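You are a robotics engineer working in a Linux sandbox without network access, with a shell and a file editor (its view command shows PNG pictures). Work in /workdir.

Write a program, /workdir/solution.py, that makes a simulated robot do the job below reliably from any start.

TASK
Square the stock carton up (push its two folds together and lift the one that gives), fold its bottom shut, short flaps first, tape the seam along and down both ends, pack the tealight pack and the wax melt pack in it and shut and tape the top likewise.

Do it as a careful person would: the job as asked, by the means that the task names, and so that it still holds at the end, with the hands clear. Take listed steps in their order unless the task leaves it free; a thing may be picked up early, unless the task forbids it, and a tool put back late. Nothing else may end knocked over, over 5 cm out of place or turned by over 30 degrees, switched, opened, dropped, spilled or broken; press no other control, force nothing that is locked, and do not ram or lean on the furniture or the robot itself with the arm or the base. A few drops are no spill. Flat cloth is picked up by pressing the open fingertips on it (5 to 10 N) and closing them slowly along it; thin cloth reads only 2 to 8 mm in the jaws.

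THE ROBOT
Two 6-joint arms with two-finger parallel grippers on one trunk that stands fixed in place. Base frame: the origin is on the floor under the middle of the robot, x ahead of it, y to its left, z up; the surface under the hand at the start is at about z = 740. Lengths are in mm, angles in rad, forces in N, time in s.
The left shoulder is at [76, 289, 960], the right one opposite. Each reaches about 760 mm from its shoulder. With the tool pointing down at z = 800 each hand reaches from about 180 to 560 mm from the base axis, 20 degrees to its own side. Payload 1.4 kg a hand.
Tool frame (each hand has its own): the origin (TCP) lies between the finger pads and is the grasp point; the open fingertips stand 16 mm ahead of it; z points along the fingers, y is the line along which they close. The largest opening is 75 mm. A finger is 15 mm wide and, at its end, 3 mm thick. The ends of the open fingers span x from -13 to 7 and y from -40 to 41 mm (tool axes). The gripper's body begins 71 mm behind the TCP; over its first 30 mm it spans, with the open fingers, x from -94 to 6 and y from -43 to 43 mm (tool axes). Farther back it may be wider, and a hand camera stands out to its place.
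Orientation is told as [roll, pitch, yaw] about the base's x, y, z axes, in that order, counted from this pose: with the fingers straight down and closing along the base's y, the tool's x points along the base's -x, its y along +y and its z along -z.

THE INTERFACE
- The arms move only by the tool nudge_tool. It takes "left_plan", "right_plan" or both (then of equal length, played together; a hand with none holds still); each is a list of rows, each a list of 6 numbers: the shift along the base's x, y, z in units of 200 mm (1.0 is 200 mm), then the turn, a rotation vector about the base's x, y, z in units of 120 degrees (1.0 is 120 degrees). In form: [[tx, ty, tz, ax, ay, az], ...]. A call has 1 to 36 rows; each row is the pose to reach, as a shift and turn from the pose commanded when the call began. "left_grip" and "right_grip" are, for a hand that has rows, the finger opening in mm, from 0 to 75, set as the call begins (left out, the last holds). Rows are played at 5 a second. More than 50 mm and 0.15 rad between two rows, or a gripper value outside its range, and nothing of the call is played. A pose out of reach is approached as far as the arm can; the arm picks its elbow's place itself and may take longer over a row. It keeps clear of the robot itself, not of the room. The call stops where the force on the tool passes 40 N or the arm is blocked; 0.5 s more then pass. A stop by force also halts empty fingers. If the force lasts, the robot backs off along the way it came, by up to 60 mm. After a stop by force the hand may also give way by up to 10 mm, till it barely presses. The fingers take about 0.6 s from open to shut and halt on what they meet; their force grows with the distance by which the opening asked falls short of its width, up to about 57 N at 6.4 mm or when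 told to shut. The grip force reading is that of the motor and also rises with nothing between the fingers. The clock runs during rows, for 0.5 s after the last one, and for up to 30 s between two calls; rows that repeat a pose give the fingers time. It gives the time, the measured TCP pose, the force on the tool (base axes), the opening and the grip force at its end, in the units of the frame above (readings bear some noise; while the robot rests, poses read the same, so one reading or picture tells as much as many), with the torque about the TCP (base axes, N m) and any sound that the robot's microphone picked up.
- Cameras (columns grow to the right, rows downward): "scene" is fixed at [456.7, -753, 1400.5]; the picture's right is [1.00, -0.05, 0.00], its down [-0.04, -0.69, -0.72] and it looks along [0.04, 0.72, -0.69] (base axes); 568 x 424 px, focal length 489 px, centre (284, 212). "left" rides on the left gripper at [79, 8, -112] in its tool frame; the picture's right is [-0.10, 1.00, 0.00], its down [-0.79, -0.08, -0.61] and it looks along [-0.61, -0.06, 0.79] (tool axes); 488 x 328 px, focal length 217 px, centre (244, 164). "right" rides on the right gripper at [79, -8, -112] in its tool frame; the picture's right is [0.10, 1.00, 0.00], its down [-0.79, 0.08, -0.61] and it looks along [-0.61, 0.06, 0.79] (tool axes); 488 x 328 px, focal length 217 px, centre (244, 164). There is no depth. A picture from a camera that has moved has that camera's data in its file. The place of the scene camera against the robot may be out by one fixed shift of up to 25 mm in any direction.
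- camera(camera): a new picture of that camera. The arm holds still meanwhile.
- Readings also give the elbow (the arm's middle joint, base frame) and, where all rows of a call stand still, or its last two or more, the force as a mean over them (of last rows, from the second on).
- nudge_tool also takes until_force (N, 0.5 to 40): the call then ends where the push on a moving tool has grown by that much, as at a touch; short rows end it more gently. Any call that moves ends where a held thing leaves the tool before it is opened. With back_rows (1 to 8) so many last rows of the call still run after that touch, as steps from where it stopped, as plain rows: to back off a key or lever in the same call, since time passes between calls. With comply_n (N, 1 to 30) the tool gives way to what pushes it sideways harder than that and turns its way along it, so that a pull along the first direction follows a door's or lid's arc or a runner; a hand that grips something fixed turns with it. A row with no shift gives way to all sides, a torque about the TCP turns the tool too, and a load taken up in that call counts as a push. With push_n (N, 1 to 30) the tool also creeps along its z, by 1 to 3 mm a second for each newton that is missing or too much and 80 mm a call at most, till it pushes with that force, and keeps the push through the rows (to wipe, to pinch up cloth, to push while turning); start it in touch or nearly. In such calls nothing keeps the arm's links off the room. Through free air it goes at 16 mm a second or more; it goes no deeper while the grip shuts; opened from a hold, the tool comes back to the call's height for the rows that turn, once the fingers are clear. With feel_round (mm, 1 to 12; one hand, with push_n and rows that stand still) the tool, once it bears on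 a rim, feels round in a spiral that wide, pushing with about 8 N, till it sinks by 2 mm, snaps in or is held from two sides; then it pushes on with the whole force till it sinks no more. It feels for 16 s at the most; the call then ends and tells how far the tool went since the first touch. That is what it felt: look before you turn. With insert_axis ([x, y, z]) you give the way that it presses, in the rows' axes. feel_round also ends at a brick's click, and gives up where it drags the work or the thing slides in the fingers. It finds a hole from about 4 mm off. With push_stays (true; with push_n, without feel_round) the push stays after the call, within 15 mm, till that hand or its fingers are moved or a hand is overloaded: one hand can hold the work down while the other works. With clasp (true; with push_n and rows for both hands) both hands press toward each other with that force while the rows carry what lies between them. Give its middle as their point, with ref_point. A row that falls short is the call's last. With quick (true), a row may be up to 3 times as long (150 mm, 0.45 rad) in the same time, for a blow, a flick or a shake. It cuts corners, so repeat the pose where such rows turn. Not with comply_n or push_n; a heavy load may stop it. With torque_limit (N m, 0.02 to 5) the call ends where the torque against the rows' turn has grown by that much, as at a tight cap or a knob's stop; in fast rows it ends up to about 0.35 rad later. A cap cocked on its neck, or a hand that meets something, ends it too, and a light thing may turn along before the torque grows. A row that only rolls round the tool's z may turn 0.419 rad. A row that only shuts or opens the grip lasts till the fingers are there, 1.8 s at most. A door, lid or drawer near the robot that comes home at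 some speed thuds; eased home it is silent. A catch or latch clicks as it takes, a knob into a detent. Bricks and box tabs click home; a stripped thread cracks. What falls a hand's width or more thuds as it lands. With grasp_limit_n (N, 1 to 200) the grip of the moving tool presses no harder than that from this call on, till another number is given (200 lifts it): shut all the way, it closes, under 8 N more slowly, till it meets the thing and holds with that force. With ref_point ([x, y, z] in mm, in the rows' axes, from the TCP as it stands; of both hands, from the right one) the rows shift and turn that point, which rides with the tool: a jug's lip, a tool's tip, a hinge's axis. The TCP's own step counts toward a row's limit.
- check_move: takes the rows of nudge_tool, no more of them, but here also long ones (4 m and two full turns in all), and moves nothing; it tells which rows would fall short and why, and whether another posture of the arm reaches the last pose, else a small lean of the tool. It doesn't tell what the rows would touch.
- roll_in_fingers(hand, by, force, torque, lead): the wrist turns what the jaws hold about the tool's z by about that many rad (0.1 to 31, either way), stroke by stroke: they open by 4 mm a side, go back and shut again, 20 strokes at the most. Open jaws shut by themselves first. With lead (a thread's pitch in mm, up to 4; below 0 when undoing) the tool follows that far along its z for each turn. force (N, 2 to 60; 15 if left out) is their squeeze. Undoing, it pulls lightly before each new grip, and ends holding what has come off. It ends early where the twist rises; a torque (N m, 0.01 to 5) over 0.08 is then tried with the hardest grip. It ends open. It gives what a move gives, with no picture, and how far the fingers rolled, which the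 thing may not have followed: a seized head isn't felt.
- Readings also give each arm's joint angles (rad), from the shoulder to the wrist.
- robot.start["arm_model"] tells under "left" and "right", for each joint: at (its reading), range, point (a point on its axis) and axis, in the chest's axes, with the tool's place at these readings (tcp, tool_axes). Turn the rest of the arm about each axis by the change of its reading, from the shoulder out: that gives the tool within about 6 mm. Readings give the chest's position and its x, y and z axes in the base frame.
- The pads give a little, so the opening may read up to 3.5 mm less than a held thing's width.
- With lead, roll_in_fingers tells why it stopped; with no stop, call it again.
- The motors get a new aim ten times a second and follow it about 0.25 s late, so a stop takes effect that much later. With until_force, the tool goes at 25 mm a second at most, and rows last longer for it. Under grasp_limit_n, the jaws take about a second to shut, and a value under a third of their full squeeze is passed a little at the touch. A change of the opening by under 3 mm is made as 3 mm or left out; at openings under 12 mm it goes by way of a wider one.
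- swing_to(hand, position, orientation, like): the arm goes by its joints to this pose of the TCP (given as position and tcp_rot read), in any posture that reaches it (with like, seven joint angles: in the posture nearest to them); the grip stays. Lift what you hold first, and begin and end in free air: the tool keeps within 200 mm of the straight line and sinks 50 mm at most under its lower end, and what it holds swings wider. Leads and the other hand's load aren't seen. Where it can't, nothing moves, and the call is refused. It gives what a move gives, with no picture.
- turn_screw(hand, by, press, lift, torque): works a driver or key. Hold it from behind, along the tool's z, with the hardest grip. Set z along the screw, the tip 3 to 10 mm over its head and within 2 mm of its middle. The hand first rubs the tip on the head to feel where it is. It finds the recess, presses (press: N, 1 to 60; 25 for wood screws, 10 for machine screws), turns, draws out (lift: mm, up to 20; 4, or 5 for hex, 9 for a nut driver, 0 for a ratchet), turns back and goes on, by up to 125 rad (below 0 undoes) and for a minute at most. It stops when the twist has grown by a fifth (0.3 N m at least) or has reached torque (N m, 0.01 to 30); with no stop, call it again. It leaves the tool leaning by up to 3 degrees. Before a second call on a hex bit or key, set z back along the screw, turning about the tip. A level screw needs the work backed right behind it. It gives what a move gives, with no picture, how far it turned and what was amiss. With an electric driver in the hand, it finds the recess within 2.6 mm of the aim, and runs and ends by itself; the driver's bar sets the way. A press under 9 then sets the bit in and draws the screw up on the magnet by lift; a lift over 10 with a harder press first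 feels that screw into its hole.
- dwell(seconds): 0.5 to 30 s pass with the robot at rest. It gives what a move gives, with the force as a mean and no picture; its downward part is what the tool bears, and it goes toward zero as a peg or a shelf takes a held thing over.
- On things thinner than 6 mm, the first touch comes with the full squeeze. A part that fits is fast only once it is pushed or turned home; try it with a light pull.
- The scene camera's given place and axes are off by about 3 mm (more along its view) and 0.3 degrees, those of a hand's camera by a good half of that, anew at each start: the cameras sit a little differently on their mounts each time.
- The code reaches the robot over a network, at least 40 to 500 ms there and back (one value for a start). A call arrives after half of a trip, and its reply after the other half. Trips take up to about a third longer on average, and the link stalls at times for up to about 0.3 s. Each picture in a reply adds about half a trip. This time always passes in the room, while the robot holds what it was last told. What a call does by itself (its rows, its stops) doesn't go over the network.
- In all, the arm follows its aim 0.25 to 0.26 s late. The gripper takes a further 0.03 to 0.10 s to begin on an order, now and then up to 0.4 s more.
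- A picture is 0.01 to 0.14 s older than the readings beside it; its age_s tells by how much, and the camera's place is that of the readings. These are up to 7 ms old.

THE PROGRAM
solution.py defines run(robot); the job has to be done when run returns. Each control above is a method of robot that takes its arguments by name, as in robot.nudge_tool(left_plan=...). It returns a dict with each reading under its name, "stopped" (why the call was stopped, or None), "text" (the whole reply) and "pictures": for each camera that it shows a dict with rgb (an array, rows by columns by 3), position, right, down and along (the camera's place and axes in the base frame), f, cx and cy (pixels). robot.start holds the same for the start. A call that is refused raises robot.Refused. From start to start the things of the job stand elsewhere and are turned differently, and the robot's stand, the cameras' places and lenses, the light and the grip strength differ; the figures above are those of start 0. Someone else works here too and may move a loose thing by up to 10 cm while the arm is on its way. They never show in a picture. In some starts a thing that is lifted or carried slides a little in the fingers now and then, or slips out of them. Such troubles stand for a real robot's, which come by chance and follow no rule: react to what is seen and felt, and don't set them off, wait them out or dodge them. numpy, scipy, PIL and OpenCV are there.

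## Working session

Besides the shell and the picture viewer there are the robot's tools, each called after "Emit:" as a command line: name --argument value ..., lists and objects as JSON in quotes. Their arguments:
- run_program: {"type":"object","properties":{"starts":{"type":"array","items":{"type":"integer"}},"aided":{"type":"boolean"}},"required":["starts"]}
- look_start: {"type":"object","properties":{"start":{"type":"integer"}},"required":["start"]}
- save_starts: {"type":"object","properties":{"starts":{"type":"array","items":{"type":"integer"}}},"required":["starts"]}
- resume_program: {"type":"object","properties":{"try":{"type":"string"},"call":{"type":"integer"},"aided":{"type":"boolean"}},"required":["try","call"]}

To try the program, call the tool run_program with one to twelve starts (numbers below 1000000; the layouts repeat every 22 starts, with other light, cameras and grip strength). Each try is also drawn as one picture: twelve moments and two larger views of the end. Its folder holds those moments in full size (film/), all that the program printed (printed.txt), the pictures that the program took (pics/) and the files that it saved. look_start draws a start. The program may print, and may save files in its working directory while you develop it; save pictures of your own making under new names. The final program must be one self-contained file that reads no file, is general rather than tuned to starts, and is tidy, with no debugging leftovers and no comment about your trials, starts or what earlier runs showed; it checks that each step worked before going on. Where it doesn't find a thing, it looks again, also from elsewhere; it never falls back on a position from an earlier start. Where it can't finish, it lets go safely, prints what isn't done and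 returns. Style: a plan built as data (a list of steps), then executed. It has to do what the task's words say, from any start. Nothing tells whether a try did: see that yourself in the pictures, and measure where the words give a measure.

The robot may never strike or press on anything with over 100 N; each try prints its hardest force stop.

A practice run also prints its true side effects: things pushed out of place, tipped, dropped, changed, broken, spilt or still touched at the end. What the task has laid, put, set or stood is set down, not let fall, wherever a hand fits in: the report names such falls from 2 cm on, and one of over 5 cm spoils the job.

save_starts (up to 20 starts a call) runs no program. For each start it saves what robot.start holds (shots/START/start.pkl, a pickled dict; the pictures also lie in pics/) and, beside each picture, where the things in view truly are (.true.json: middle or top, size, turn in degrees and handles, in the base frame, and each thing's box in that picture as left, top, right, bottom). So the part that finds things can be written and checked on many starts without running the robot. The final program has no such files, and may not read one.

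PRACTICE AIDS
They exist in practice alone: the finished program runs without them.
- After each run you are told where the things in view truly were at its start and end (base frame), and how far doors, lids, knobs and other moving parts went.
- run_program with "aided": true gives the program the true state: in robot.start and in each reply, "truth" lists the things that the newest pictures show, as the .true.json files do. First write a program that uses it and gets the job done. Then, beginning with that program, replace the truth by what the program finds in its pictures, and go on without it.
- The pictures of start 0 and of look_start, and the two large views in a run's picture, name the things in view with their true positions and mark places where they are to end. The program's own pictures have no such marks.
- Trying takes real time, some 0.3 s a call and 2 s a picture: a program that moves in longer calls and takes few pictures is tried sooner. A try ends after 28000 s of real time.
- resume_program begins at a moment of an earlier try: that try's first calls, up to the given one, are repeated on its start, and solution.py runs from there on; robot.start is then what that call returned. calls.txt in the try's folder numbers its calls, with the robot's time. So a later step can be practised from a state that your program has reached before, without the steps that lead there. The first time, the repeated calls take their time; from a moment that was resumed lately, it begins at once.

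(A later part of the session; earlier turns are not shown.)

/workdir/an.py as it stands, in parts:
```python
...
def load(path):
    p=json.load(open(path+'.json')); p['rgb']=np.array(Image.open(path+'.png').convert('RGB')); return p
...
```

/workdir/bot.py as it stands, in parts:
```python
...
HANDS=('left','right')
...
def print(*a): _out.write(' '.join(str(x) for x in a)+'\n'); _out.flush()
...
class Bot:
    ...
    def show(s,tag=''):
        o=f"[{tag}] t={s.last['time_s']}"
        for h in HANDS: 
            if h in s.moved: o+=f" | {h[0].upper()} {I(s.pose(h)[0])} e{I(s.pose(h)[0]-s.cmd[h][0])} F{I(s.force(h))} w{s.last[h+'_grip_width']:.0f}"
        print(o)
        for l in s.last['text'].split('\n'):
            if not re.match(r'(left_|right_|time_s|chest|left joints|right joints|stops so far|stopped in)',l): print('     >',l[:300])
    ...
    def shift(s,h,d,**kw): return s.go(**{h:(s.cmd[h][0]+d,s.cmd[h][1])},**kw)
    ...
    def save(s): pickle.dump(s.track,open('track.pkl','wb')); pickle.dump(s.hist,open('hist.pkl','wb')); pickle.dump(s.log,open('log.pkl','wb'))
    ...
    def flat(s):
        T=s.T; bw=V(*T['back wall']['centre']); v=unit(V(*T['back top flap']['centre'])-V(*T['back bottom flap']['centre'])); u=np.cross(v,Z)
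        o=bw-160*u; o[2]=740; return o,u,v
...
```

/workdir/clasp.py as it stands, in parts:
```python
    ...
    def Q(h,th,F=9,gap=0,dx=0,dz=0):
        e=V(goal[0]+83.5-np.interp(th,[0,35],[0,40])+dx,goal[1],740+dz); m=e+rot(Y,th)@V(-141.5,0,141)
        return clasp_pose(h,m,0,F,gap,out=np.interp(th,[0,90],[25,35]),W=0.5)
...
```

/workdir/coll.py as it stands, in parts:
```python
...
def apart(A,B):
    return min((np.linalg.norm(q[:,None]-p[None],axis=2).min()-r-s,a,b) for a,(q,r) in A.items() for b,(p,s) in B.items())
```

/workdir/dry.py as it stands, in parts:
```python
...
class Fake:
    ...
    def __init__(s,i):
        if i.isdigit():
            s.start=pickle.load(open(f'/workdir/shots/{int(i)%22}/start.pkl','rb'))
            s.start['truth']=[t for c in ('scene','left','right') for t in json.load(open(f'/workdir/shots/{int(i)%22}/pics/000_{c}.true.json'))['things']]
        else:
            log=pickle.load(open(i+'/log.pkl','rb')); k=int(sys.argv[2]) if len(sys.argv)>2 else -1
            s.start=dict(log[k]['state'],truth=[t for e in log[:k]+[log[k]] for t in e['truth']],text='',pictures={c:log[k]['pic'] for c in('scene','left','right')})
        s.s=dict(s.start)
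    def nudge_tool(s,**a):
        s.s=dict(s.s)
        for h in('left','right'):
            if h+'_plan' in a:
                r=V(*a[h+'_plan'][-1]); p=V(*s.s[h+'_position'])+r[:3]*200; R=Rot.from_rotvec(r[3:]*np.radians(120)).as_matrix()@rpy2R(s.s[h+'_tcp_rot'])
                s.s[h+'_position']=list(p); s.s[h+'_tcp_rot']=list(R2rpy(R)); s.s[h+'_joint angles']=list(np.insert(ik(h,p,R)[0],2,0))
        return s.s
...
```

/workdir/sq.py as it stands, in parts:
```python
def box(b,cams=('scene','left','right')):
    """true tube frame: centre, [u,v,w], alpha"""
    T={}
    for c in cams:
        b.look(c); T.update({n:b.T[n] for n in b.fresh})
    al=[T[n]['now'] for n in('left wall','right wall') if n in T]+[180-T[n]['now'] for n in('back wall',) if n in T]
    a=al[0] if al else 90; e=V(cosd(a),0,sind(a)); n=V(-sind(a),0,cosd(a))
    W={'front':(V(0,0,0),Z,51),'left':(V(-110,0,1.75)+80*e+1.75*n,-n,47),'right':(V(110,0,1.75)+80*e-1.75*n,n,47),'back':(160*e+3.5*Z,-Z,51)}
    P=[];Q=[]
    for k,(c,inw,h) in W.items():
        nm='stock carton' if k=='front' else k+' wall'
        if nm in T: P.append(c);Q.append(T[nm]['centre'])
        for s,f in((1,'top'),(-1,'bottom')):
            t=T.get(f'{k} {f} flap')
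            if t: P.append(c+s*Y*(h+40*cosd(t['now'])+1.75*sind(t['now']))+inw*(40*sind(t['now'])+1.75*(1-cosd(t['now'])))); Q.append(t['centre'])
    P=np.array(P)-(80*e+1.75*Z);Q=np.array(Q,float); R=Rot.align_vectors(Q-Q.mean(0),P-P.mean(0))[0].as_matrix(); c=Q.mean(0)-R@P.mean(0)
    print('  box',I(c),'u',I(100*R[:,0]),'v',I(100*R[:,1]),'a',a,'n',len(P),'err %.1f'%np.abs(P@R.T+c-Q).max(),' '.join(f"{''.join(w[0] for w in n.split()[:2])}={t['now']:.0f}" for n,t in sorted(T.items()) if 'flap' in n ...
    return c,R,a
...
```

View /workdir/v/a.png

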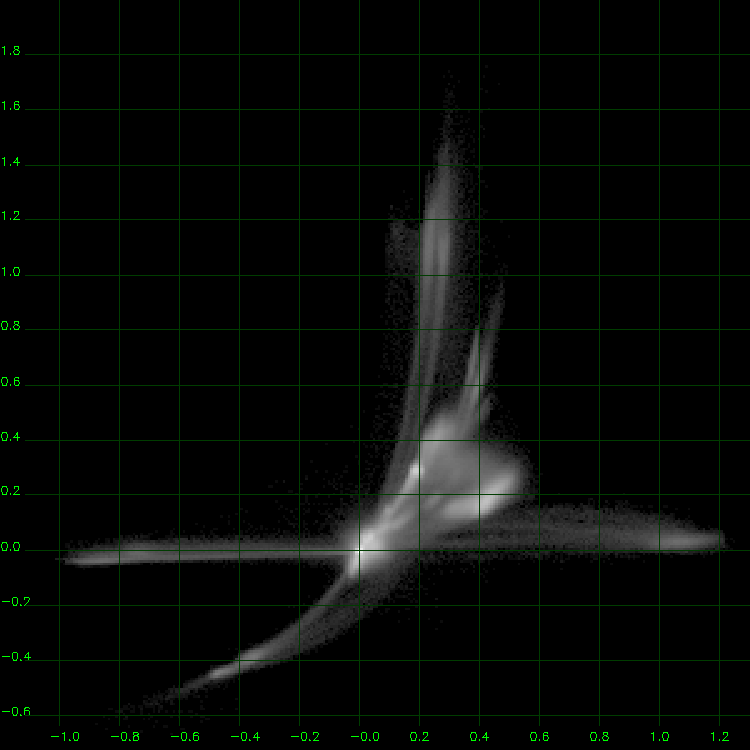

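```bash
cd /workdir && mkdir -p src && cat > src/a_geo.py <<'E'
"""Squares up a flat carton, shuts and tapes its bottom, packs it, and shuts and tapes its top.

Lengths are in mm, forces in N and angles in degrees, joint angles apart. A pose is (position, axes).
"""
import itertools

import cv2
import numpy as np
from scipy.spatial.transform import Rotation

X, Y, Z = np.eye(3)
LEFT, RIGHT = HANDS = ("left", "right")
SIDE = {LEFT: 1, RIGHT: -1}
TABLE = 740.0


# ---------------------------------------------------------------- geometry

def vec(*values):
    return np.array(values, float)


def norm(v):
    return float(np.linalg.norm(v))


def unit(v):
    return v / norm(v)


def level(v):
    return v * vec(1, 1, 0)


def sin(a):
    return np.sin(np.radians(a))


def cos(a):
    return np.cos(np.radians(a))


def wrap(a, period=360):
    return (a + period / 2) % period - period / 2


def heading(v):
    return np.degrees(np.arctan2(v[1], v[0]))


def spin(w):
    """Rotation matrix of a rotation vector in rad."""
    return cv2.Rodrigues(np.asarray(w, float))[0]


def rotvec(R):
    return Rotation.from_matrix(R).as_rotvec()


def rot(axis, angle):
    return spin(unit(axis) * np.radians(angle))


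def tool(z, x):
    """Tool axes with the fingers along z and the camera's side toward x."""
    z = unit(z)
    x = unit(x - z * (z @ x))
    return np.column_stack([x, np.cross(z, x), z])


def tip_at(point, R, across=0.0):
    """Pose that puts a fingertip, so far off the tool's axis, at a point."""
    return point - R @ vec(0, across, 16), R


def moved(pose, shift):
    return pose[0] + shift, pose[1]


def swung(pose, pivot, R):
    return pivot + R @ (pose[0] - pivot), R @ pose[1]


def between(a, b, t):
    return a[0] + (b[0] - a[0]) * t, spin(rotvec(b[1] @ a[1].T) * t) @ a[1]


# ---------------------------------------------------------------- the arms

DOWN = np.diag([-1.0, 1.0, -1.0])
BASE = {LEFT: vec(60, 300, 960), RIGHT: vec(60, -300, 960)}
LIMITS = np.array([[-2.583, 3.019], [-1.536, 2.059], [0.035, 3.054],
                   [-1.536, 1.536], [0.035, 3.107], [-2.059, 2.059]])
SHOULDER, UPPER_ARM, FOREARM, ELBOW_BEND, WRIST = 20.0, 264.0, 252.2, 0.2403, 73.9
WRIST_TO_TCP = vec(44.2, 0, 166.4)
STIFFNESS = vec(80, 80, 80, 10, 10, 10)  # N m per rad


def chain(hand, q):
    """Tool pose at these joint angles, and a point and the axis of each joint."""
    g = -SIDE[hand]
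    A = spin(Z * g * q[0])
    shoulder = BASE[hand] + A @ X * SHOULDER
    elbow = shoulder + A @ spin(Y * q[1]) @ Z * UPPER_ARM
    pitch = elbow + A @ spin(Y * (q[1] + q[2] - ELBOW_BEND)) @ Z * FOREARM
    B = A @ spin(Y * (q[1] + q[2] + q[3]))
    wrist = pitch + B @ Z * WRIST
    R = B @ spin(X * g * (q[4] - np.pi / 2)) @ spin(Z * g * q[5])
    points = np.array([BASE[hand], shoulder, elbow, pitch, wrist, wrist])
    axes = np.array([g * Z, A[:, 1], A[:, 1], A[:, 1], g * B[:, 0], g * R[:, 2]])
    return (wrist + R @ WRIST_TO_TCP, R), points, axes


def forward(hand, q):
    return chain(hand, q)[0]


def inverse(hand, pose):
    """Joint angles for a pose, and the room left to the limits (below 0: out of reach)."""
    g = -SIDE[hand]
    wrist = pose[0] - pose[1] @ WRIST_TO_TCP - BASE[hand]
    azimuth = np.arctan2(wrist[1], wrist[0])
    R = spin(-Z * azimuth) @ pose[1]
    yaw = np.arcsin(np.clip(-R[1, 2], -1, 1))
    pitch = (np.arctan2(R[0, 2], R[2, 2]) + 1) % (2 * np.pi) - 1
    rest = (spin(Y * pitch) @ spin(X * yaw)).T @ R
    r = np.hypot(wrist[0], wrist[1]) - SHOULDER - WRIST * np.sin(pitch)
    z = wrist[2] - WRIST * np.cos(pitch)
    span = np.hypot(r, z)
    bend = np.arccos(np.clip((span ** 2 - UPPER_ARM ** 2 - FOREARM ** 2) / (2 * UPPER_ARM * FOREARM), -1, 1))
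    lift = np.arctan2(r, z) - np.arctan2(FOREARM * np.sin(bend), UPPER_ARM + FOREARM * np.cos(bend))
    q = vec(g * azimuth, lift, bend + ELBOW_BEND, pitch - lift - bend - ELBOW_BEND,
            np.pi / 2 + g * yaw, g * np.arctan2(rest[1, 0], rest[0, 0]))
    return q, min((q - LIMITS[:, 0]).min(), (LIMITS[:, 1] - q).min(), (UPPER_ARM + FOREARM - span) / 100)


def room(hand, *poses):
    return min(inverse(hand, pose)[1] for pose in poses)


def joint_torques(hand, q, force, at=None):
    """Torques in N m that a force at a point (the TCP if none is given) puts on the joints."""
    pose, points, axes = chain(hand, q)
    return np.cross(axes, (pose[0] if at is None else at) - points) @ force / 1000


def weight_levers(hand, q):
    """How far, in m, the hand's middle stands out from each joint's axis."""
    p, R = forward(hand, q)
    return joint_torques(hand, q, Z, p - 90 * R[:, 2])
E
cat > src/b_see.py <<'E'


# ---------------------------------------------------------------- seeing

UNKNOWN, PALE, FLOOR, CARD, ORANGE, YELLOW, TEAL, BLUE = range(8)
CORNERS = np.array(list(itertools.product((-1, 1), repeat=3)), float)
FINGER = np.array([(5, 16, 3), (-7, 16, 3), (-92, -65, 26), (-92, -78, 26), (7, -78, 26)], float)


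def block(centre, a, b, c):
    """Corners of a block with these half edges."""
    return centre + CORNERS @ np.array([a, b, c])


def colour_classes(rgb):
    image = cv2.GaussianBlur(rgb, (0, 0), 0.8) + 4
    red, green, blue = np.log(image).transpose(2, 0, 1)
    a, b, light = red - green, green - blue, image[..., 1]
    white = (abs(a - 0.04) < 0.07) & (abs(b - 0.06) < 0.08) & (light > 0.6 * np.percentile(light, 98))
    if white.sum() > 1000:
        a, b, light = a - np.median(a[white]), b - np.median(b[white]), light / np.percentile(light[white], 70)
    else:
        a, b, light = a - 0.04, b - 0.06, light / 200
    classes = np.full(a.shape, UNKNOWN, np.uint8)
    classes[(abs(a) < 0.15) & (abs(b) < 0.17) & (light > 0.42)] = PALE
    classes[(a > 0.2) & (b < 0.8 * a)] = FLOOR
    classes[(a > 0.08) & (b > 0.15) & (b >= 0.8 * a)] = CARD
    classes[(a > 0.33) & (b > 0.55)] = ORANGE
    classes[(a > 0.05) & (b > 0.6) & (b > 2.7 * a)] = YELLOW
    classes[(a < -0.25) & (abs(b) < 0.17)] = TEAL
    classes[(a < -0.15) & (b < -0.17)] = BLUE
    return classes


class View:
    """One picture, sorted into colour classes, and where it was taken from."""

    def __init__(self, picture, pose, opening):
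        self.rgb = np.asarray(picture["rgb"], np.float32)
        self.centre = vec(*picture["position"])
        self.axes = np.column_stack([picture["right"], picture["down"], picture["along"]])
        self.focal, self.middle = picture["f"], vec(picture["cx"], picture["cy"]) - 0.5
        self.classes = colour_classes(self.rgb)
        self.wrist = pose[0] - pose[1] @ WRIST_TO_TCP
        hand = [np.array([(x, s * (opening / 2 + k * t), z) for x, z, t in FINGER for k in (0, 1)]) for s in (-1, 1)]
        hand.append(block(vec(-44, 0, -86), 50 * X, 43 * Y, 15 * Z))
        self.hidden = cv2.dilate(self.outline([part @ pose[1].T + pose[0] for part in hand]), np.ones((5, 5))) > 0
        self.classes[self.hidden & (self.classes == PALE)] = UNKNOWN

    def project(self, points, error=None):
        """Pixels of points; error is the camera's turn about the wrist (degrees) and its shift."""
        if error is not None:
            points = (points - self.wrist - error[3:]) @ spin(np.radians(error[:3])) + self.wrist
        local = (points - self.centre) @ self.axes
        return self.middle + self.focal * local[..., :2] / np.maximum(local[..., 2:], 5)

    def cast(self, pixels, height):
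        """Where the rays of pixels meet a level plane."""
        rays = np.column_stack([(pixels - self.middle) / self.focal, np.ones(len(pixels))]) @ self.axes.T
        return self.centre + rays * ((height - self.centre[2]) / np.minimum(rays[:, 2:], -0.05))

    def outline(self, parts, error=None):
        mask = np.zeros(self.classes.shape, np.uint8)
        for part in parts:
            hull = cv2.convexHull(np.round(self.project(part, error) * 8).astype(np.int32))
            cv2.fillConvexPoly(mask, hull, 1, shift=3)
        return mask

    def sample(self, image, pixels, how=cv2.INTER_NEAREST):
        return cv2.remap(image, pixels.astype(np.float32), None, how, borderValue=0)

    def match_edges(self, parts, colours, error, reach):
        """Pairs points on the model's outline with the nearest edge of its colours.

        Gives the points (as two corners and a share), their normals, the edges' pixels and how many points show.
        """
        first, second, share, normal, count = [], [], [], [], 0
        for part in parts:
            pixels = self.project(part, error)
            hull = cv2.convexHull(pixels.astype(np.float32), returnPoints=False)[:, 0]
            for i, j in zip(hull, np.roll(hull, -1)):
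                edge = pixels[j] - pixels[i]
                n = min(int(norm(edge) / 5), 80)
                first += [count + i] * n
                second += [count + j] * n
                share += [(k + 0.5) / n for k in range(n)]
                normal += [vec(edge[1], -edge[0]) / max(norm(edge), 1)] * n
            count += len(part)
        first, second = np.array(first, int), np.array(second, int)
        share, normal = np.array(share).reshape(-1, 1), np.array(normal).reshape(-1, 2)
        if not len(first):
            return first, second, share, normal, normal, 0
        corners = self.project(np.vstack(parts), error)
        points = corners[first] * (1 - share) + corners[second] * share
        line = points[:, None] + normal[:, None] * np.arange(-reach - 4, reach + 5)[:, None]
        classes = self.sample(self.classes, line)
        covered = self.sample(self.outline(parts, error), points[:, None] + normal[:, None] * vec(2, 4)[:, None])
        shows = ~covered.any(1) & (classes[:, reach + 7] != UNKNOWN) & (classes[:, reach + 1] != UNKNOWN)
        own, ground = np.isin(classes, colours), np.isin(classes, (PALE, FLOOR))
        n = 2 * reach + 1
        score = sum(own[:, k:k + n] * 1.0 + ground[:, 8 - k:8 - k + n] for k in range(4))
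        best = np.argmax(score - 1.5 * abs(np.arange(n) - reach) / reach, 1)
        found = ~covered.any(1) & (score[np.arange(len(best)), best] >= 6)
        rough = points + normal * (best - reach)[:, None]
        profile = self.sample(self.rgb, rough[:, None] + normal[:, None] * np.arange(-3, 4)[:, None], cv2.INTER_LINEAR)
        inner, outer = profile[:, :1], profile[:, -1:]
        mix = ((profile - outer) * (inner - outer)).sum(2) / (((inner - outer) ** 2).sum(2) + 1)
        edges = rough + normal * (np.clip(mix, 0, 1).sum(1, keepdims=True) - 3.5)
        return first[found], second[found], share[found], normal[found], edges[found], (shows | found).sum()


def fit(views, model, guess, spread, reaches=(24, 16, 10, 6, 4, 4), doubt=(2.0, 2.0)):
    """Fits model(values) -> [(colours, convex parts)] to the outlines in the views.

    The cameras' errors are fitted too. Gives the values, the share of the outline that agrees, and those errors.
    """
    n = len(guess)
    prior = np.r_[guess, np.zeros(6 * len(views))]
    spread = np.r_[spread, np.tile(np.repeat(doubt, 3), len(views))]
    x = prior.copy()

    def misfit(x):
        corners = [np.vstack(parts) for _, parts in model(x[:n])]
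        out = []
        for k, group, (first, second, share, normal, edges, _) in matches:
            pixels = views[k].project(corners[group], x[n + 6 * k:n + 6 * k + 6])
            out.append(((pixels[first] * (1 - share) + pixels[second] * share - edges) * normal).sum(1))
        return np.concatenate(out)

    for reach in reaches:
        matches = [(k, group, view.match_edges(parts, colours, x[n + 6 * k:n + 6 * k + 6], reach))
                   for k, view in enumerate(views) for group, (colours, parts) in enumerate(model(x[:n]))]
        r = misfit(x)
        slopes = np.column_stack([(misfit(x + 0.01 * step) - r) / 0.01 for step in np.diag(spread)])
        step, scale = np.zeros(len(x)), reach / 4
        for _ in range(6):
            weights = 1 / (1 + ((r + slopes @ step) / scale) ** 2) / (2 * scale) ** 2
            step = -np.linalg.solve(slopes.T * weights @ slopes + np.eye(len(x)),
                                    slopes.T * weights @ r + (x - prior) / spread)
        x = x + step * spread
    shown = sum(match[-1] for *_, match in matches)
    return x[:n], (abs(misfit(x)) < 2).sum() / max(shown, 25), x[n:].reshape(-1, 6)


# ---------------------------------------------------------------- models of the things

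CARD_THICK, FLAP = 3.5, 80.0
HALF_LONG, HALF_WIDE = 110.0, 80.0     # inside
SHORT_HINGE, LONG_HINGE = 47.0, 51.0   # from the carton's middle


def carton_parts(skew, upper, lower):
    """Walls and flaps with x along the carton, y across it and z toward the upper flaps.

    Flap angles count inward from open, in the order +x, -x, +y, -y.
    """
    wide, out, t = vec(sin(skew), cos(skew), 0), vec(cos(skew), -sin(skew), 0), CARD_THICK / 2
    walls = [(s * HALF_LONG * X, s * out, HALF_WIDE * wide, SHORT_HINGE) for s in (1, -1)]
    walls += [(s * HALF_WIDE * wide, s * Y, HALF_LONG * X, LONG_HINGE) for s in (1, -1)]
    parts = []
    for (inner, outward, along, hinge), *angles in zip(walls, upper, lower):
        parts.append(block(inner + t * outward, along, t * outward, hinge * Z))
        for end, angle in zip((Z, -Z), angles):
            a, b = cos(angle) * end - sin(angle) * outward, sin(angle) * end + cos(angle) * outward
            parts.append(block(inner + hinge * end + FLAP / 2 * a + t * b, along - 1.5 * unit(along), FLAP / 2 * a, t * b))
    return parts
E
cat > cal.py <<'E'
import pickle,glob,json,sys
exec(open('/workdir/src/a_geo.py').read()+open('/workdir/src/b_see.py').read())
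from PIL import Image
np.set_printoptions(precision=1,suppress=True,linewidth=200)
def true_carton(things):
    T={t['name'].replace('stock carton ',''):t for t in things}
    al=[T[n]['now'] for n in('left wall','right wall') if n in T]+[180-T[n]['now'] for n in('back wall',) if n in T]
    if not al: return None
    a=al[0]; up=[T.get(f'{k} top flap',{}).get('now') for k in('right','left','front','back')]; lo=[T.get(f'{k} bottom flap',{}).get('now') for k in('right','left','front','back')]
    # frame: x=u, z=v(top), y=-w
    parts=carton_parts(a-90,[x or 0 for x in up],[x or 0 for x in lo]); P=[];Q=[]
    for i,k in enumerate(('right','left','front','back')):
        for j,nm in enumerate(('stock carton' if k=='front' else k+' wall',k+' top flap',k+' bottom flap')):
            if nm in T: P.append(parts[3*i+j].mean(0));Q.append(T[nm]['centre'])
    if len(P)<3: return None
    P=np.array(P);Q=np.array(Q,float)
    if np.linalg.svd(P-P.mean(0))[1][1]<30: return None
    R=Rotation.align_vectors(Q-Q.mean(0),P-P.mean(0))[0].as_matrix(); c=Q.mean(0)-R@P.mean(0)
    return dict(c=c,R=R,a=a,up=up,lo=lo,parts=[p@R.T+c for p in parts],err=np.abs(P@R.T+c-Q).max())
def true_packs(things):
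    o=[]
    for t in things:
        if 'pack' in t['name'] and t.get('tilt',0)==0:
            R=rot(Z,t['yaw']); s=vec(*t['size'])/2; o.append(((YELLOW,) if 'tea' in t['name'] else (TEAL,),[block(vec(*t['centre']),*(R*s).T)]))
    return o
def pose_of(st,h): return vec(*st[h+'_position']),Rotation.from_euler('xyz',st[h+'_tcp_rot']).as_matrix()@DOWN
def draw(v,groups,err=None,s=1,col=(0,255,0),im=None):
    im=np.clip(v.rgb,0,255).astype(np.uint8).copy() if im is None else im
    for _,parts in groups:
        cs,_=cv2.findContours(v.outline(parts,err),cv2.RETR_LIST,cv2.CHAIN_APPROX_NONE); cv2.drawContours(im,cs,-1,col,1)
    return im
def sheet(ims,out='/workdir/v/a.png',cols=3,s=1):
    h=max(i.shape[0] for i in ims);w=max(i.shape[1] for i in ims)
    W=np.zeros((h*((len(ims)+cols-1)//cols),w*cols,3),np.uint8)
    for j,i in enumerate(ims): W[(j//cols)*h:(j//cols)*h+i.shape[0],(j%cols)*w:(j%cols)*w+i.shape[1]]=i
    if s!=1: W=cv2.resize(W,None,fx=s,fy=s,interpolation=cv2.INTER_CUBIC if s>1 else cv2.INTER_AREA)
    Image.fromarray(W).save(out)
PAL=np.array([(0,0,0),(230,230,230),(120,30,30),(170,130,80),(255,120,0),(255,255,0),(0,170,170),(0,0,255)],np.uint8)
E
cat > /tmp/c1.py <<'E'
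import sys; sys.path.insert(0,'/workdir')
from cal import *
import time
ims=[]
for run in ('004_start0','004_start10'):
    L=pickle.load(open(f'/workdir/runs/{run}/log.pkl','rb')); print(len(L),L[0].keys())
    things=[t for e in L for t in e['truth']]; C=true_carton(things); groups=[((CARD,),C['parts'])]+true_packs(list({t['name']:t for t in things}.values()))
    for e in L:
        h=e['cam']
        if h=='scene': continue
        st=e['state']; v=View(e['pic'],pose_of(st,h),st[h+'_grip_width']); t0=time.time()
        x,q,err=fit([v],lambda x:groups,[],[],reaches=(24,24,16,10,6,4,4),doubt=(3,10))
        print(run,h,np.round(np.delete(st[h+'_joint angles'],2),2).tolist(),'q %.2f'%q,err[0],'%.2fs'%(time.time()-t0))
        ims.append(draw(v,groups,err[0],im=draw(v,groups,None,col=(255,0,255))))
        if len(ims) in(1,4): ims.append(PAL[v.classes])
sheet(ims[:9])
E
python3 /tmp/c1.py
```

```text
37 dict_keys(['cam', 'tag', 'pic', 'truth', 'state'])
004_start0 left [0.6, 0.38, 1.47, 1.29, 1.56, 0.6] q 0.96 [-0.8  0.7  4.6 -0.4  6.2 -1.2] 0.03s
004_start0 right [0.34, 0.32, 1.55, 1.27, 1.56, 0.34] q 0.97 [ 1.4  0.8  0.3  1.8 -1.2 -1.3] 0.03s
004_start0 left [0.91, 0.86, 1.0, 0.77, 1.68, 1.75] q 1.00 [-1.7  3.2  3.5  4.   7.4 -0.9] 0.03s
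004_start0 left [0.98, 0.62, 1.28, 0.71, 1.68, -0.26] q 0.91 [-1.7  2.6  3.5  2.3  3.8 -4.9] 0.03s
004_start0 left [1.08, 0.75, 1.39, 0.3, 2.03, 0.56] q 0.86 [-2.6  2.6  2.3  1.6  6.8 -2.6] 0.03s
004_start0 left [1.01, 0.72, 1.21, 0.66, 1.83, 1.65] q 0.95 [-2.   3.   2.8  0.4  6.1 -1.7] 0.03s
004_start0 left [0.61, 0.88, 1.3, 0.27, 1.08, 1.43] q 0.81 [-1.3  3.4  1.9 -2.6  9.1 -5.3] 0.03s
004_start0 left [1.0, 0.75, 1.63, -0.04, 1.92, 1.95] q 1.00 [-2.7  3.2  1.9  1.7  7.7 -1.2] 0.04s
004_start0 left [1.0, 0.96, 0.92, 0.7, 1.91, 0.62] q 0.91 [-2.3  2.3  3.2 -0.1  6.4 -3.1] 0.04s
004_start0 left [0.43, 0.86, 1.38, 0.44, 0.73, 1.48] q 0.91 [-0.4  3.6  2.1 -4.5  7.  -4.2] 0.03s
004_start0 left [0.72, 0.94, 0.7, 1.04, 1.35, 0.85] q 0.84 [-1.1  3.   3.3  0.5  9.  -1.6] 0.03s
004_start0 left [1.0, 0.93, 0.92, 0.74, 1.84, 1.08] q 0.88 [-2.1  2.7  2.8  0.1  7.8 -2.3] 0.03s
004_start0 left [1.14, 0.81, 1.33, 0.41, 2.13, 1.44] q 0.93 [-2.7  2.3  2.1  1.3  9.6 -3.8] 0.03s
004_start0 left [0.63, 0.65, 1.54, 0.24, 1.12, 0.54] q 0.87 [-1.1  3.7  2.4 -1.9  5.2 -2.3] 0.03s
004_start0 left [0.53, 0.52, 2.14, -0.44, 1.03, 1.57] q 0.89 [-1.6  2.9  1.3 -5.   6.2 -7.9] 0.03s
004_start0 left [0.85, 0.51, 1.82, 0.0, 1.59, -0.29] q 0.88 [-2.1  2.9  2.3  1.1  1.9 -4.5] 0.04s
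004_start0 right [0.79, 0.43, 1.71, 1.01, 2.27, 1.56] q 0.91 [ 0.6  1.4  0.   4.3 -2.1 -5.6] 0.04s
004_start0 right [0.42, 0.15, 2.0, 0.64, 1.96, 1.32] q 0.97 [ 0.7  0.8  1.   3.9  3.9 -2.4] 0.04s
004_start0 right [0.26, 0.85, 0.85, 1.42, 1.56, -0.56] q 0.96 [ 1.5  0.2  0.3 -3.  -5.  -4.1] 0.04s
004_start0 right [0.75, 0.58, 1.29, 1.42, 2.18, 1.54] q 0.92 [ 1.1  1.1 -0.1  3.9 -2.8 -6.6] 0.03s
004_start0 right [0.06, 0.07, 2.2, 0.46, 1.33, -1.07] q 0.98 [ 1.  -0.7  0.9 -3.8 -1.1 -4.9] 0.04s
004_start0 right [0.01, 0.24, 1.92, 0.7, 1.28, -1.01] q 1.00 [ 1.3 -0.1  1.  -0.2 -5.6 -1.6] 0.04s
004_start0 right [-0.18, -0.02, 2.3, 0.44, 1.12, 0.84] q 0.95 [ 1.  -1.   0.6 -1.4  5.1  0.7] 0.03s
004_start0 right [0.0, 0.73, 0.92, 1.44, 1.41, -0.21] q 0.99 [ 1.7 -0.6  0.  -5.9 -3.7 -2.3] 0.04s
004_start0 right [0.69, -0.13, 2.42, 0.36, 2.18, 0.08] q 0.92 [ 0.2  1.1  0.9  0.4 -1.2 -3.1] 0.03s
004_start0 right [-0.37, 0.12, 2.21, 0.42, 0.91, 0.29] q 0.88 [ 1.2 -1.4  1.  -2.9 -0.6  0.8] 0.03s
004_start0 right [0.37, 0.48, 1.53, 0.97, 1.75, -0.41] q 0.99 [ 1.1  1.4  0.4  3.5 -4.9 -1.7] 0.04s
004_start0 right [-0.23, 0.36, 1.7, 0.97, 1.0, -1.2] q 0.99 [ 1.5 -0.7  0.7 -0.3 -5.7 -1.9] 0.04s
004_start0 right [0.61, 0.14, 2.11, 0.58, 2.1, 0.21] q 0.94 [ 0.4  1.2  0.4  1.3  0.  -3.5] 0.04s
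004_start0 right [-0.48, 0.37, 2.25, 0.17, 0.69, 0.67] q 0.96 [ 0.7 -2.5 -0.1 -4.3  5.2 -2.4] 0.04s
37 dict_keys(['cam', 'tag', 'pic', 'truth', 'state'])
004_start10 left [-0.39, 0.11, 1.82, 1.21, 1.58, -0.38] q 0.96 [ 0.8 -0.2  0.8 -0.5  4.6  3.3] 0.03s
004_start10 right [0.3, 0.25, 1.64, 1.25, 1.56, 0.29] q 1.00 [ 1.1 -0.9 -1.2 -3.  -1.1  2.1] 0.03s
004_start10 left [1.01, 0.87, 0.83, 0.89, 1.69, -0.22] q 1.00 [-0.5 -0.5  1.4 -0.9  1.5 -3.1] 0.04s
004_start10 left [1.1, 1.01, 0.91, 0.54, 2.04, 0.57] q 0.86 [-0.6 -1.   0.6 -2.4  0.4 -4.8] 0.04s
004_start10 left [0.68, 1.08, 0.9, 0.43, 1.12, 1.48] q 0.95 [ 0.8 -0.3  1.5 -6.5 -7.4 -1.1] 0.04s
004_start10 left [1.04, 0.93, 1.26, 0.15, 1.94, 1.97] q 1.00 [-0.7 -0.4  1.  -3.6 -0.5 -1.8] 0.03s
004_start10 left [0.51, 0.98, 1.12, 0.48, 0.77, 1.59] q 0.97 [ 0.5 -0.4  1.1 -5.  -1.9 -5.1] 0.03s
004_start10 left [1.16, 1.04, 0.86, 0.63, 2.15, 1.48] q 0.98 [-0.7 -1.   1.  -5.3 -1.3 -4.7] 0.03s
004_start10 left [0.7, 0.82, 1.24, 0.34, 1.16, 0.61] q 0.94 [ 0.5 -0.2  1.8 -5.9 -5.3 -0.6] 0.04s
004_start10 left [0.62, 0.64, 1.94, -0.39, 1.1, 1.64] q 0.91 [-0.2 -0.8  0.8 -6.4 -1.5 -4.9] 0.03s
004_start10 left [0.9, 0.67, 1.54, 0.13, 1.62, -0.24] q 1.00 [-0.3 -0.5  1.3 -2.3  0.2 -2.4] 0.04s
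004_start10 left [0.96, 0.67, 1.42, 0.34, 1.67, 0.16] q 1.00 [-0.3 -0.6  1.3 -2.5  0.1 -2.4] 0.04s
004_start10 left [0.88, 0.7, 1.15, 0.66, 1.49, 0.16] q 0.99 [-0.2 -0.6  1.1 -3.7 -1.9 -3. ] 0.04s
004_start10 left [1.18, 1.02, 0.77, 0.78, 2.14, 1.44] q 0.96 [-0.6 -1.1  1.1 -3.8 -1.8 -4.7] 0.03s
004_start10 left [1.06, 1.09, 0.6, 0.91, 1.89, 1.29] q 0.97 [-0.5 -1.1  0.9 -4.9 -1.2 -4.8] 0.03s
004_start10 left [0.84, 0.65, 1.82, -0.21, 1.36, 1.29] q 0.95 [-0.4 -0.7  0.6 -4.5  2.4 -4.9] 0.03s
004_start10 right [-0.12, 0.7, 1.13, 1.22, 1.35, -0.18] q 0.95 [ 1.  -0.8 -0.7 -1.1 -5.5  0.2] 0.04s
004_start10 right [0.04, 0.26, 1.78, 0.77, 1.61, 0.23] q 0.97 [ 1.5 -1.4 -0.7 -6.5 -5.5  1.5] 0.03s
004_start10 right [0.7, 0.25, 2.05, 0.69, 2.36, -0.26] q 0.99 [ 1.6 -1.2 -1.2 -5.1 -1.1 -0.9] 0.03s
004_start10 right [-0.26, 0.1, 2.03, 0.65, 1.25, 0.72] q 0.98 [ 0.6 -1.4 -0.8 -5.5  3.4  3.8] 0.03s
004_start10 right [0.18, 0.11, 1.82, 0.92, 1.69, 0.55] q 1.00 [ 1.8 -1.2 -0.6 -5.  -6.4  2.1] 0.03s
004_start10 right [0.02, 0.78, 1.0, 1.36, 1.63, 0.92] q 0.99 [ 0.9 -1.1 -0.9 -0.6 -0.   0.2] 0.04s
004_start10 right [-0.23, 0.44, 1.75, 0.75, 1.22, -0.73] q 0.94 [ 0.8 -1.3 -0.8 -6.6 -2.4  0.8] 0.03s
004_start10 right [0.34, 0.29, 1.74, 0.88, 1.87, -0.63] q 0.99 [ 1.  -0.6 -1.  -1.7 -1.8  2.7] 0.03s
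004_start10 right [-0.41, -0.22, 2.68, 0.03, 0.99, -1.03] q 0.96 [ 0.9 -1.5 -0.4 -7.8 -2.6  0.9] 0.03s
004_start10 right [-0.2, 0.52, 1.39, 1.16, 1.32, 0.47] q 1.00 [ 0.7 -1.  -0.7 -1.6  0.2  3.1] 0.03s
004_start10 right [-0.28, 0.45, 1.62, 0.96, 1.16, 0.55] q 1.00 [ 0.6 -0.8 -0.8 -2.5  1.5  4.4] 0.03s
004_start10 right [-0.51, 0.5, 1.39, 1.25, 1.05, -1.15] q 0.92 [ 0.6 -1.8 -0.9 -9.3 -3.7 -2.3] 0.03s
004_start10 right [-0.02, 0.68, 1.11, 1.35, 1.56, -0.19] q 0.99 [ 1.2 -0.9 -0.9 -0.9 -5.4  0.9] 0.03s
004_start10 right [-0.41, 0.04, 2.38, 0.28, 0.97, -1.46] q 0.97 [ 0.8 -1.3 -0.5 -6.1 -5.1  2.1] 0.03s
```

View /workdir/v/a.png

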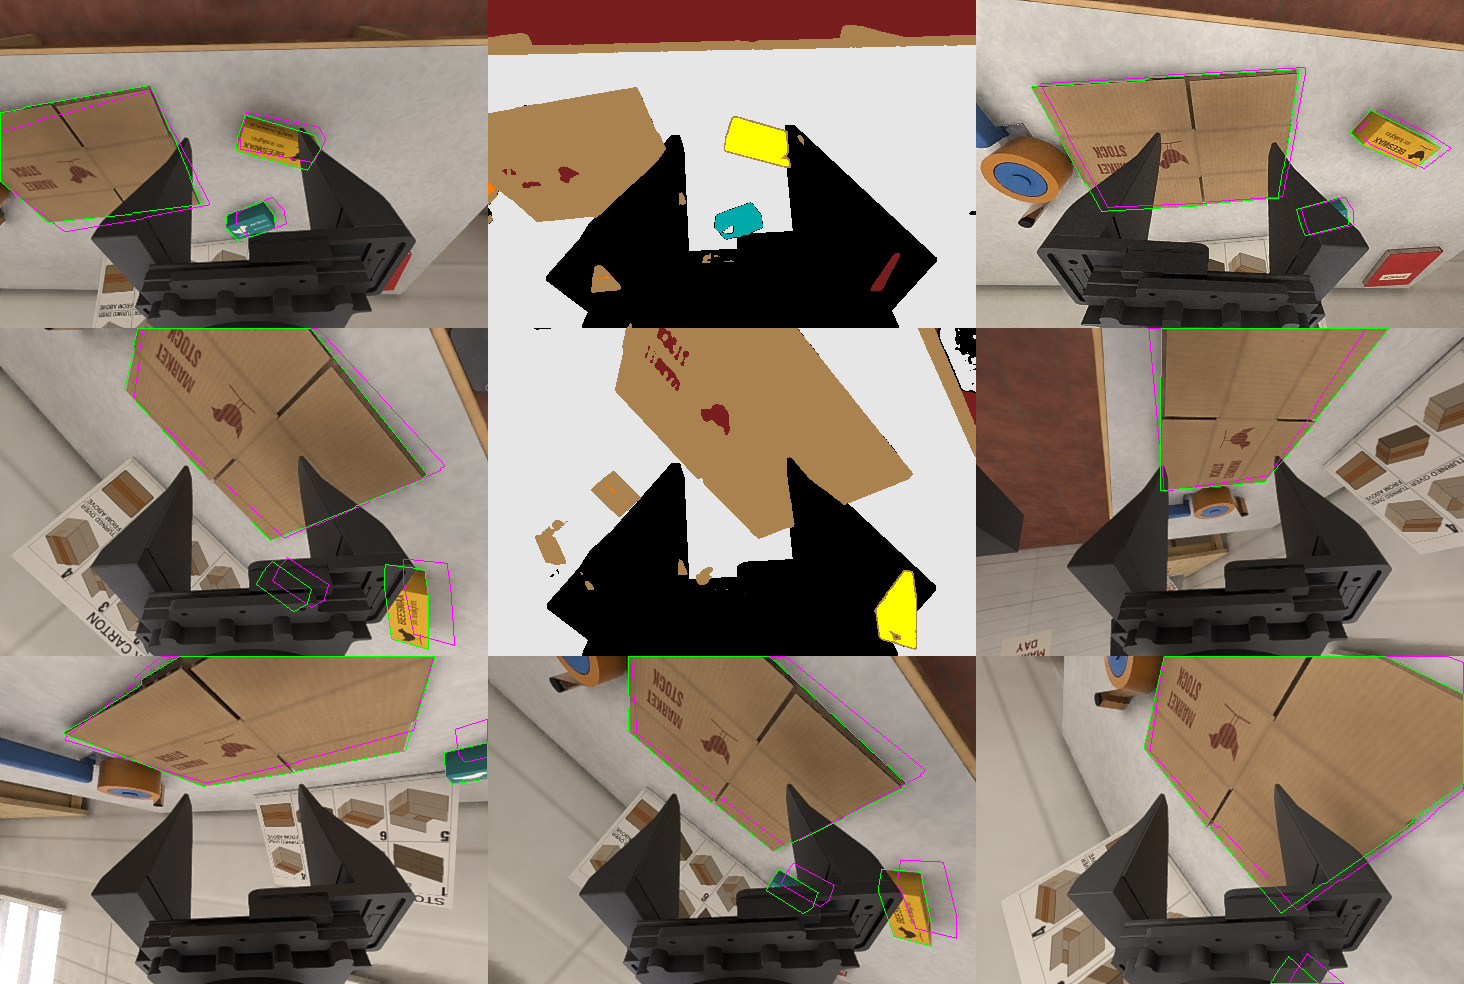

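```bash
cd /workdir && cat > cal2.py <<'E'
from cal import *
from scipy.optimize import least_squares
def collect(runs,hands=HANDS):
    D={h:[] for h in HANDS}
    for run in runs:
        L=pickle.load(open(f'/workdir/runs/{run}/log.pkl','rb'))
        for i,e in enumerate(L):
            h=e['cam']
            if h not in hands: continue
            st=e['state']; things=[t for x in L if x['state']['time_s']==st['time_s'] or run.startswith('004') for t in x['truth'] or []]
            C=true_carton(things)
            if not C: continue
            groups=[((CARD,ORANGE),C['parts'])]+true_packs(list({t['name']:t for t in things}.values()))
            v=View(e['pic'],pose_of(st,h),st[h+'_grip_width'])
            x,q,err=fit([v],lambda x:groups,[],[],reaches=(24,24,16,10,6,4,4),doubt=(3,10))
            if q<0.8: continue
            P=[];N=[];E=[]
            for col,parts in groups:
                a,b,s,n,ed,_=v.match_edges(parts,col,err[0],4); c=np.vstack(parts); pa,pb=c[a],c[b]
                za,zb=[((p-v.centre)@v.axes[:,2])[:,None] for p in(pa,pb)]; t=s/zb/((1-s)/za+s/zb)
                ok=(za[:,0]>20)&(zb[:,0]>20)
                P.append((pa*(1-t)+pb*t)[ok]);N.append(n[ok]);E.append(ed[ok])
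            if sum(map(len,P))<40: continue
            D[h].append(dict(v=v,P=np.vstack(P),N=np.vstack(N),E=np.vstack(E),q=np.delete(st[h+'_joint angles'],2),pose=pose_of(st,h),err=err[0],F=st[h+'_force'],run=run))
    return D
def resid(h,d,dq,mount):
    q=inverse(h,d['pose'])[0]; p0,R0=forward(h,q); p1,R1=forward(h,q+dq)
    loc=(d['P']-p1)@R1; loc=(loc-mount[3:]-vec(79,0,-112))@spin(np.radians(mount[:3]))+vec(79,0,-112)
    return ((d['v'].project(loc@R0.T+p0)-d['E'])*d['N']).sum(1)
def solve(h,ds,grav=True,mount=True,tag=''):
    lev=[weight_levers(h,inverse(h,d['pose'])[0]) for d in ds]
    def f(x): return np.concatenate([resid(h,d,np.radians(x[:6]+grav*x[6:12]*l),mount*x[12:])*np.sqrt(50/len(d['P'])) for d,l in zip(ds,lev)]+[x/np.r_[[3]*6,[20]*6,[0.3]*3,[2]*3]])
    r=least_squares(f,np.zeros(18),loss='soft_l1',f_scale=1.5); x=r.x
    print(tag,h,len(ds),'med|r| %.2f p90 %.2f'%tuple(np.percentile(abs(r.fun),[50,90])),'dq',x[:6],'grav',x[6:12] if grav else '','mount',x[12:] if mount else '')
    return x,lev
if __name__=='__main__':
  for run in ('004_start0','004_start10'):
    D=collect([run])
    for h in HANDS:
        ds=D[h]; own=[np.abs(((d['v'].project(d['P'],d['err'])-d['E'])*d['N']).sum(1)) for d in ds]; print('free fit %.2f %.2f'%tuple(np.percentile(np.concatenate(own),[50,90])))
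        solve(h,ds,0,0);solve(h,ds,0,1);x,lev=solve(h,ds,1,1)
        te=np.array([spin(np.radians(d['err'][:3]))@(d['pose'][0]-d['v'].wrist)+d['v'].wrist+d['err'][3:]-d['pose'][0] for d in ds]); print('  tcp err',te[:6].round().tolist())
E
python3 cal2.py
```

```text
free fit 0.29 1.41
 left 15 med|r| 0.65 p90 1.90 dq [-0.6 -0.3  1.   0.3 -1.4  4. ] grav  mount 
 left 15 med|r| 0.44 p90 1.22 dq [-0.6  0.7 -0.3  0.7 -1.6  4. ] grav  mount [-0.   0.  -0.1  0.2  1.4 -4.5]
 left 15 med|r| 0.45 p90 1.18 dq [-0.6 -0.9  1.1  0.5 -1.5  4.2] grav [ -0.   -2.6   4.   -2.9  -2.9 -11. ] mount [ 0.   0.2 -0.1  0.   1.6 -3.6]
  tcp err [[-2.0, 0.0, -1.0], [1.0, 5.0, -0.0], [-4.0, 2.0, -7.0], [-3.0, 3.0, -4.0], [-3.0, 3.0, -1.0], [-4.0, 7.0, -2.0]]
free fit 0.31 1.18
 right 15 med|r| 0.71 p90 1.86 dq [-0.7  0.8 -0.9  0.6 -2.  -1.1] grav  mount 
 right 15 med|r| 0.35 p90 0.90 dq [-0.9 -0.2  0.1 -0.1 -1.8 -1.1] grav  mount [-0.1  0.1 -0.1  2.6  2.4  3.5]
 right 15 med|r| 0.29 p90 0.82 dq [-0.9 -0.3  0.4 -0.3 -1.8 -1.1] grav [ 0.  -0.6  0.8 -0.5  5.6  4.7] mount [ 0.   0.  -0.1  1.9  3.   2.1]
  tcp err [[-1.0, 3.0, -1.0], [1.0, -0.0, -7.0], [1.0, 7.0, -3.0], [-3.0, -1.0, -5.0], [1.0, 0.0, -8.0], [-2.0, 3.0, -4.0]]
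free fit 0.29 1.24
 left 15 med|r| 0.53 p90 1.54 dq [ 0.3  0.1  0.6 -1.1  1.   1.1] grav  mount 
 left 15 med|r| 0.46 p90 1.33 dq [ 0.2  0.2  0.3 -0.9  0.8  0.8] grav  mount [ 0.2 -0.4 -0.1  1.9  2.2  0.9]
 left 15 med|r| 0.40 p90 1.22 dq [ 0.3 -1.9  3.1 -1.2  1.2  0.9] grav [  0.   -4.1   9.7  -9.7   0.1 -10.2] mount [ 0.5 -0.2 -0.1  2.5  3.   0.9]
  tcp err [[0.0, 6.0, 3.0], [1.0, 1.0, -2.0], [1.0, -0.0, -3.0], [-2.0, -6.0, -3.0], [-1.0, -0.0, 0.0], [-1.0, -2.0, -7.0]]
free fit 0.35 1.21
 right 15 med|r| 0.45 p90 1.22 dq [-0.5 -1.1  1.3 -1.5 -1.1  0.4] grav  mount 
 right 15 med|r| 0.41 p90 1.04 dq [-0.5 -0.2  0.4 -1.2 -1.1  0.6] grav  mount [ 0.2 -0.3 -0.   4.5  1.  -1.6]
 right 15 med|r| 0.27 p90 0.81 dq [-0.5 -1.9  2.5 -2.1 -1.1  0.6] grav [  0.   -3.2   3.3  -0.2   5.7 -15. ] mount [ 0.   0.  -0.   0.7  0.7 -4.1]
  tcp err [[-0.0, 3.0, 1.0], [2.0, -2.0, 0.0], [-2.0, -1.0, 2.0], [-5.0, 1.0, -3.0], [-1.0, 4.0, 6.0], [-1.0, -1.0, 3.0]]
```

```bash
cd /workdir
cat > /tmp/c2.py <<'E'
import sys; sys.path.insert(0,'/workdir')
from cal import *
ims=[]
xs=np.arange(950,150,-4.); ys=np.arange(700,-800,-4.); G=np.stack(np.broadcast_arrays(xs[:,None],ys[None],740.),-1)
for i in range(22):
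    st=pickle.load(open(f'/workdir/shots/{i}/start.pkl','rb')); M=np.zeros(G.shape,np.uint8)
    for h in ('scene','right','left'):
        hh='left' if h=='scene' else h
        v=View(st['pictures'][h],pose_of(st,hh),75); px=v.project(G); c=v.sample(v.classes,px); im=v.sample(v.rgb,px); ok=(c!=UNKNOWN)&((G-v.centre)@v.axes[:,2]>20)
        M[ok]=im[ok]*(0.6 if h=='scene' else 1)
    for x in (300,500,700): cv2.line(M,(0,int((950-x)/4)),(400,int((950-x)/4)),(0,255,0))
    for y in (400,0,-400): cv2.line(M,(int((700-y)/4),0),(int((700-y)/4),300),(0,255,0))
    cv2.putText(M,str(i),(4,20),0,0.7,(255,255,0),2); ims.append(M)
sheet(ims,cols=4)
E
python3 /tmp/c2.py
```

```text
(no output)
```

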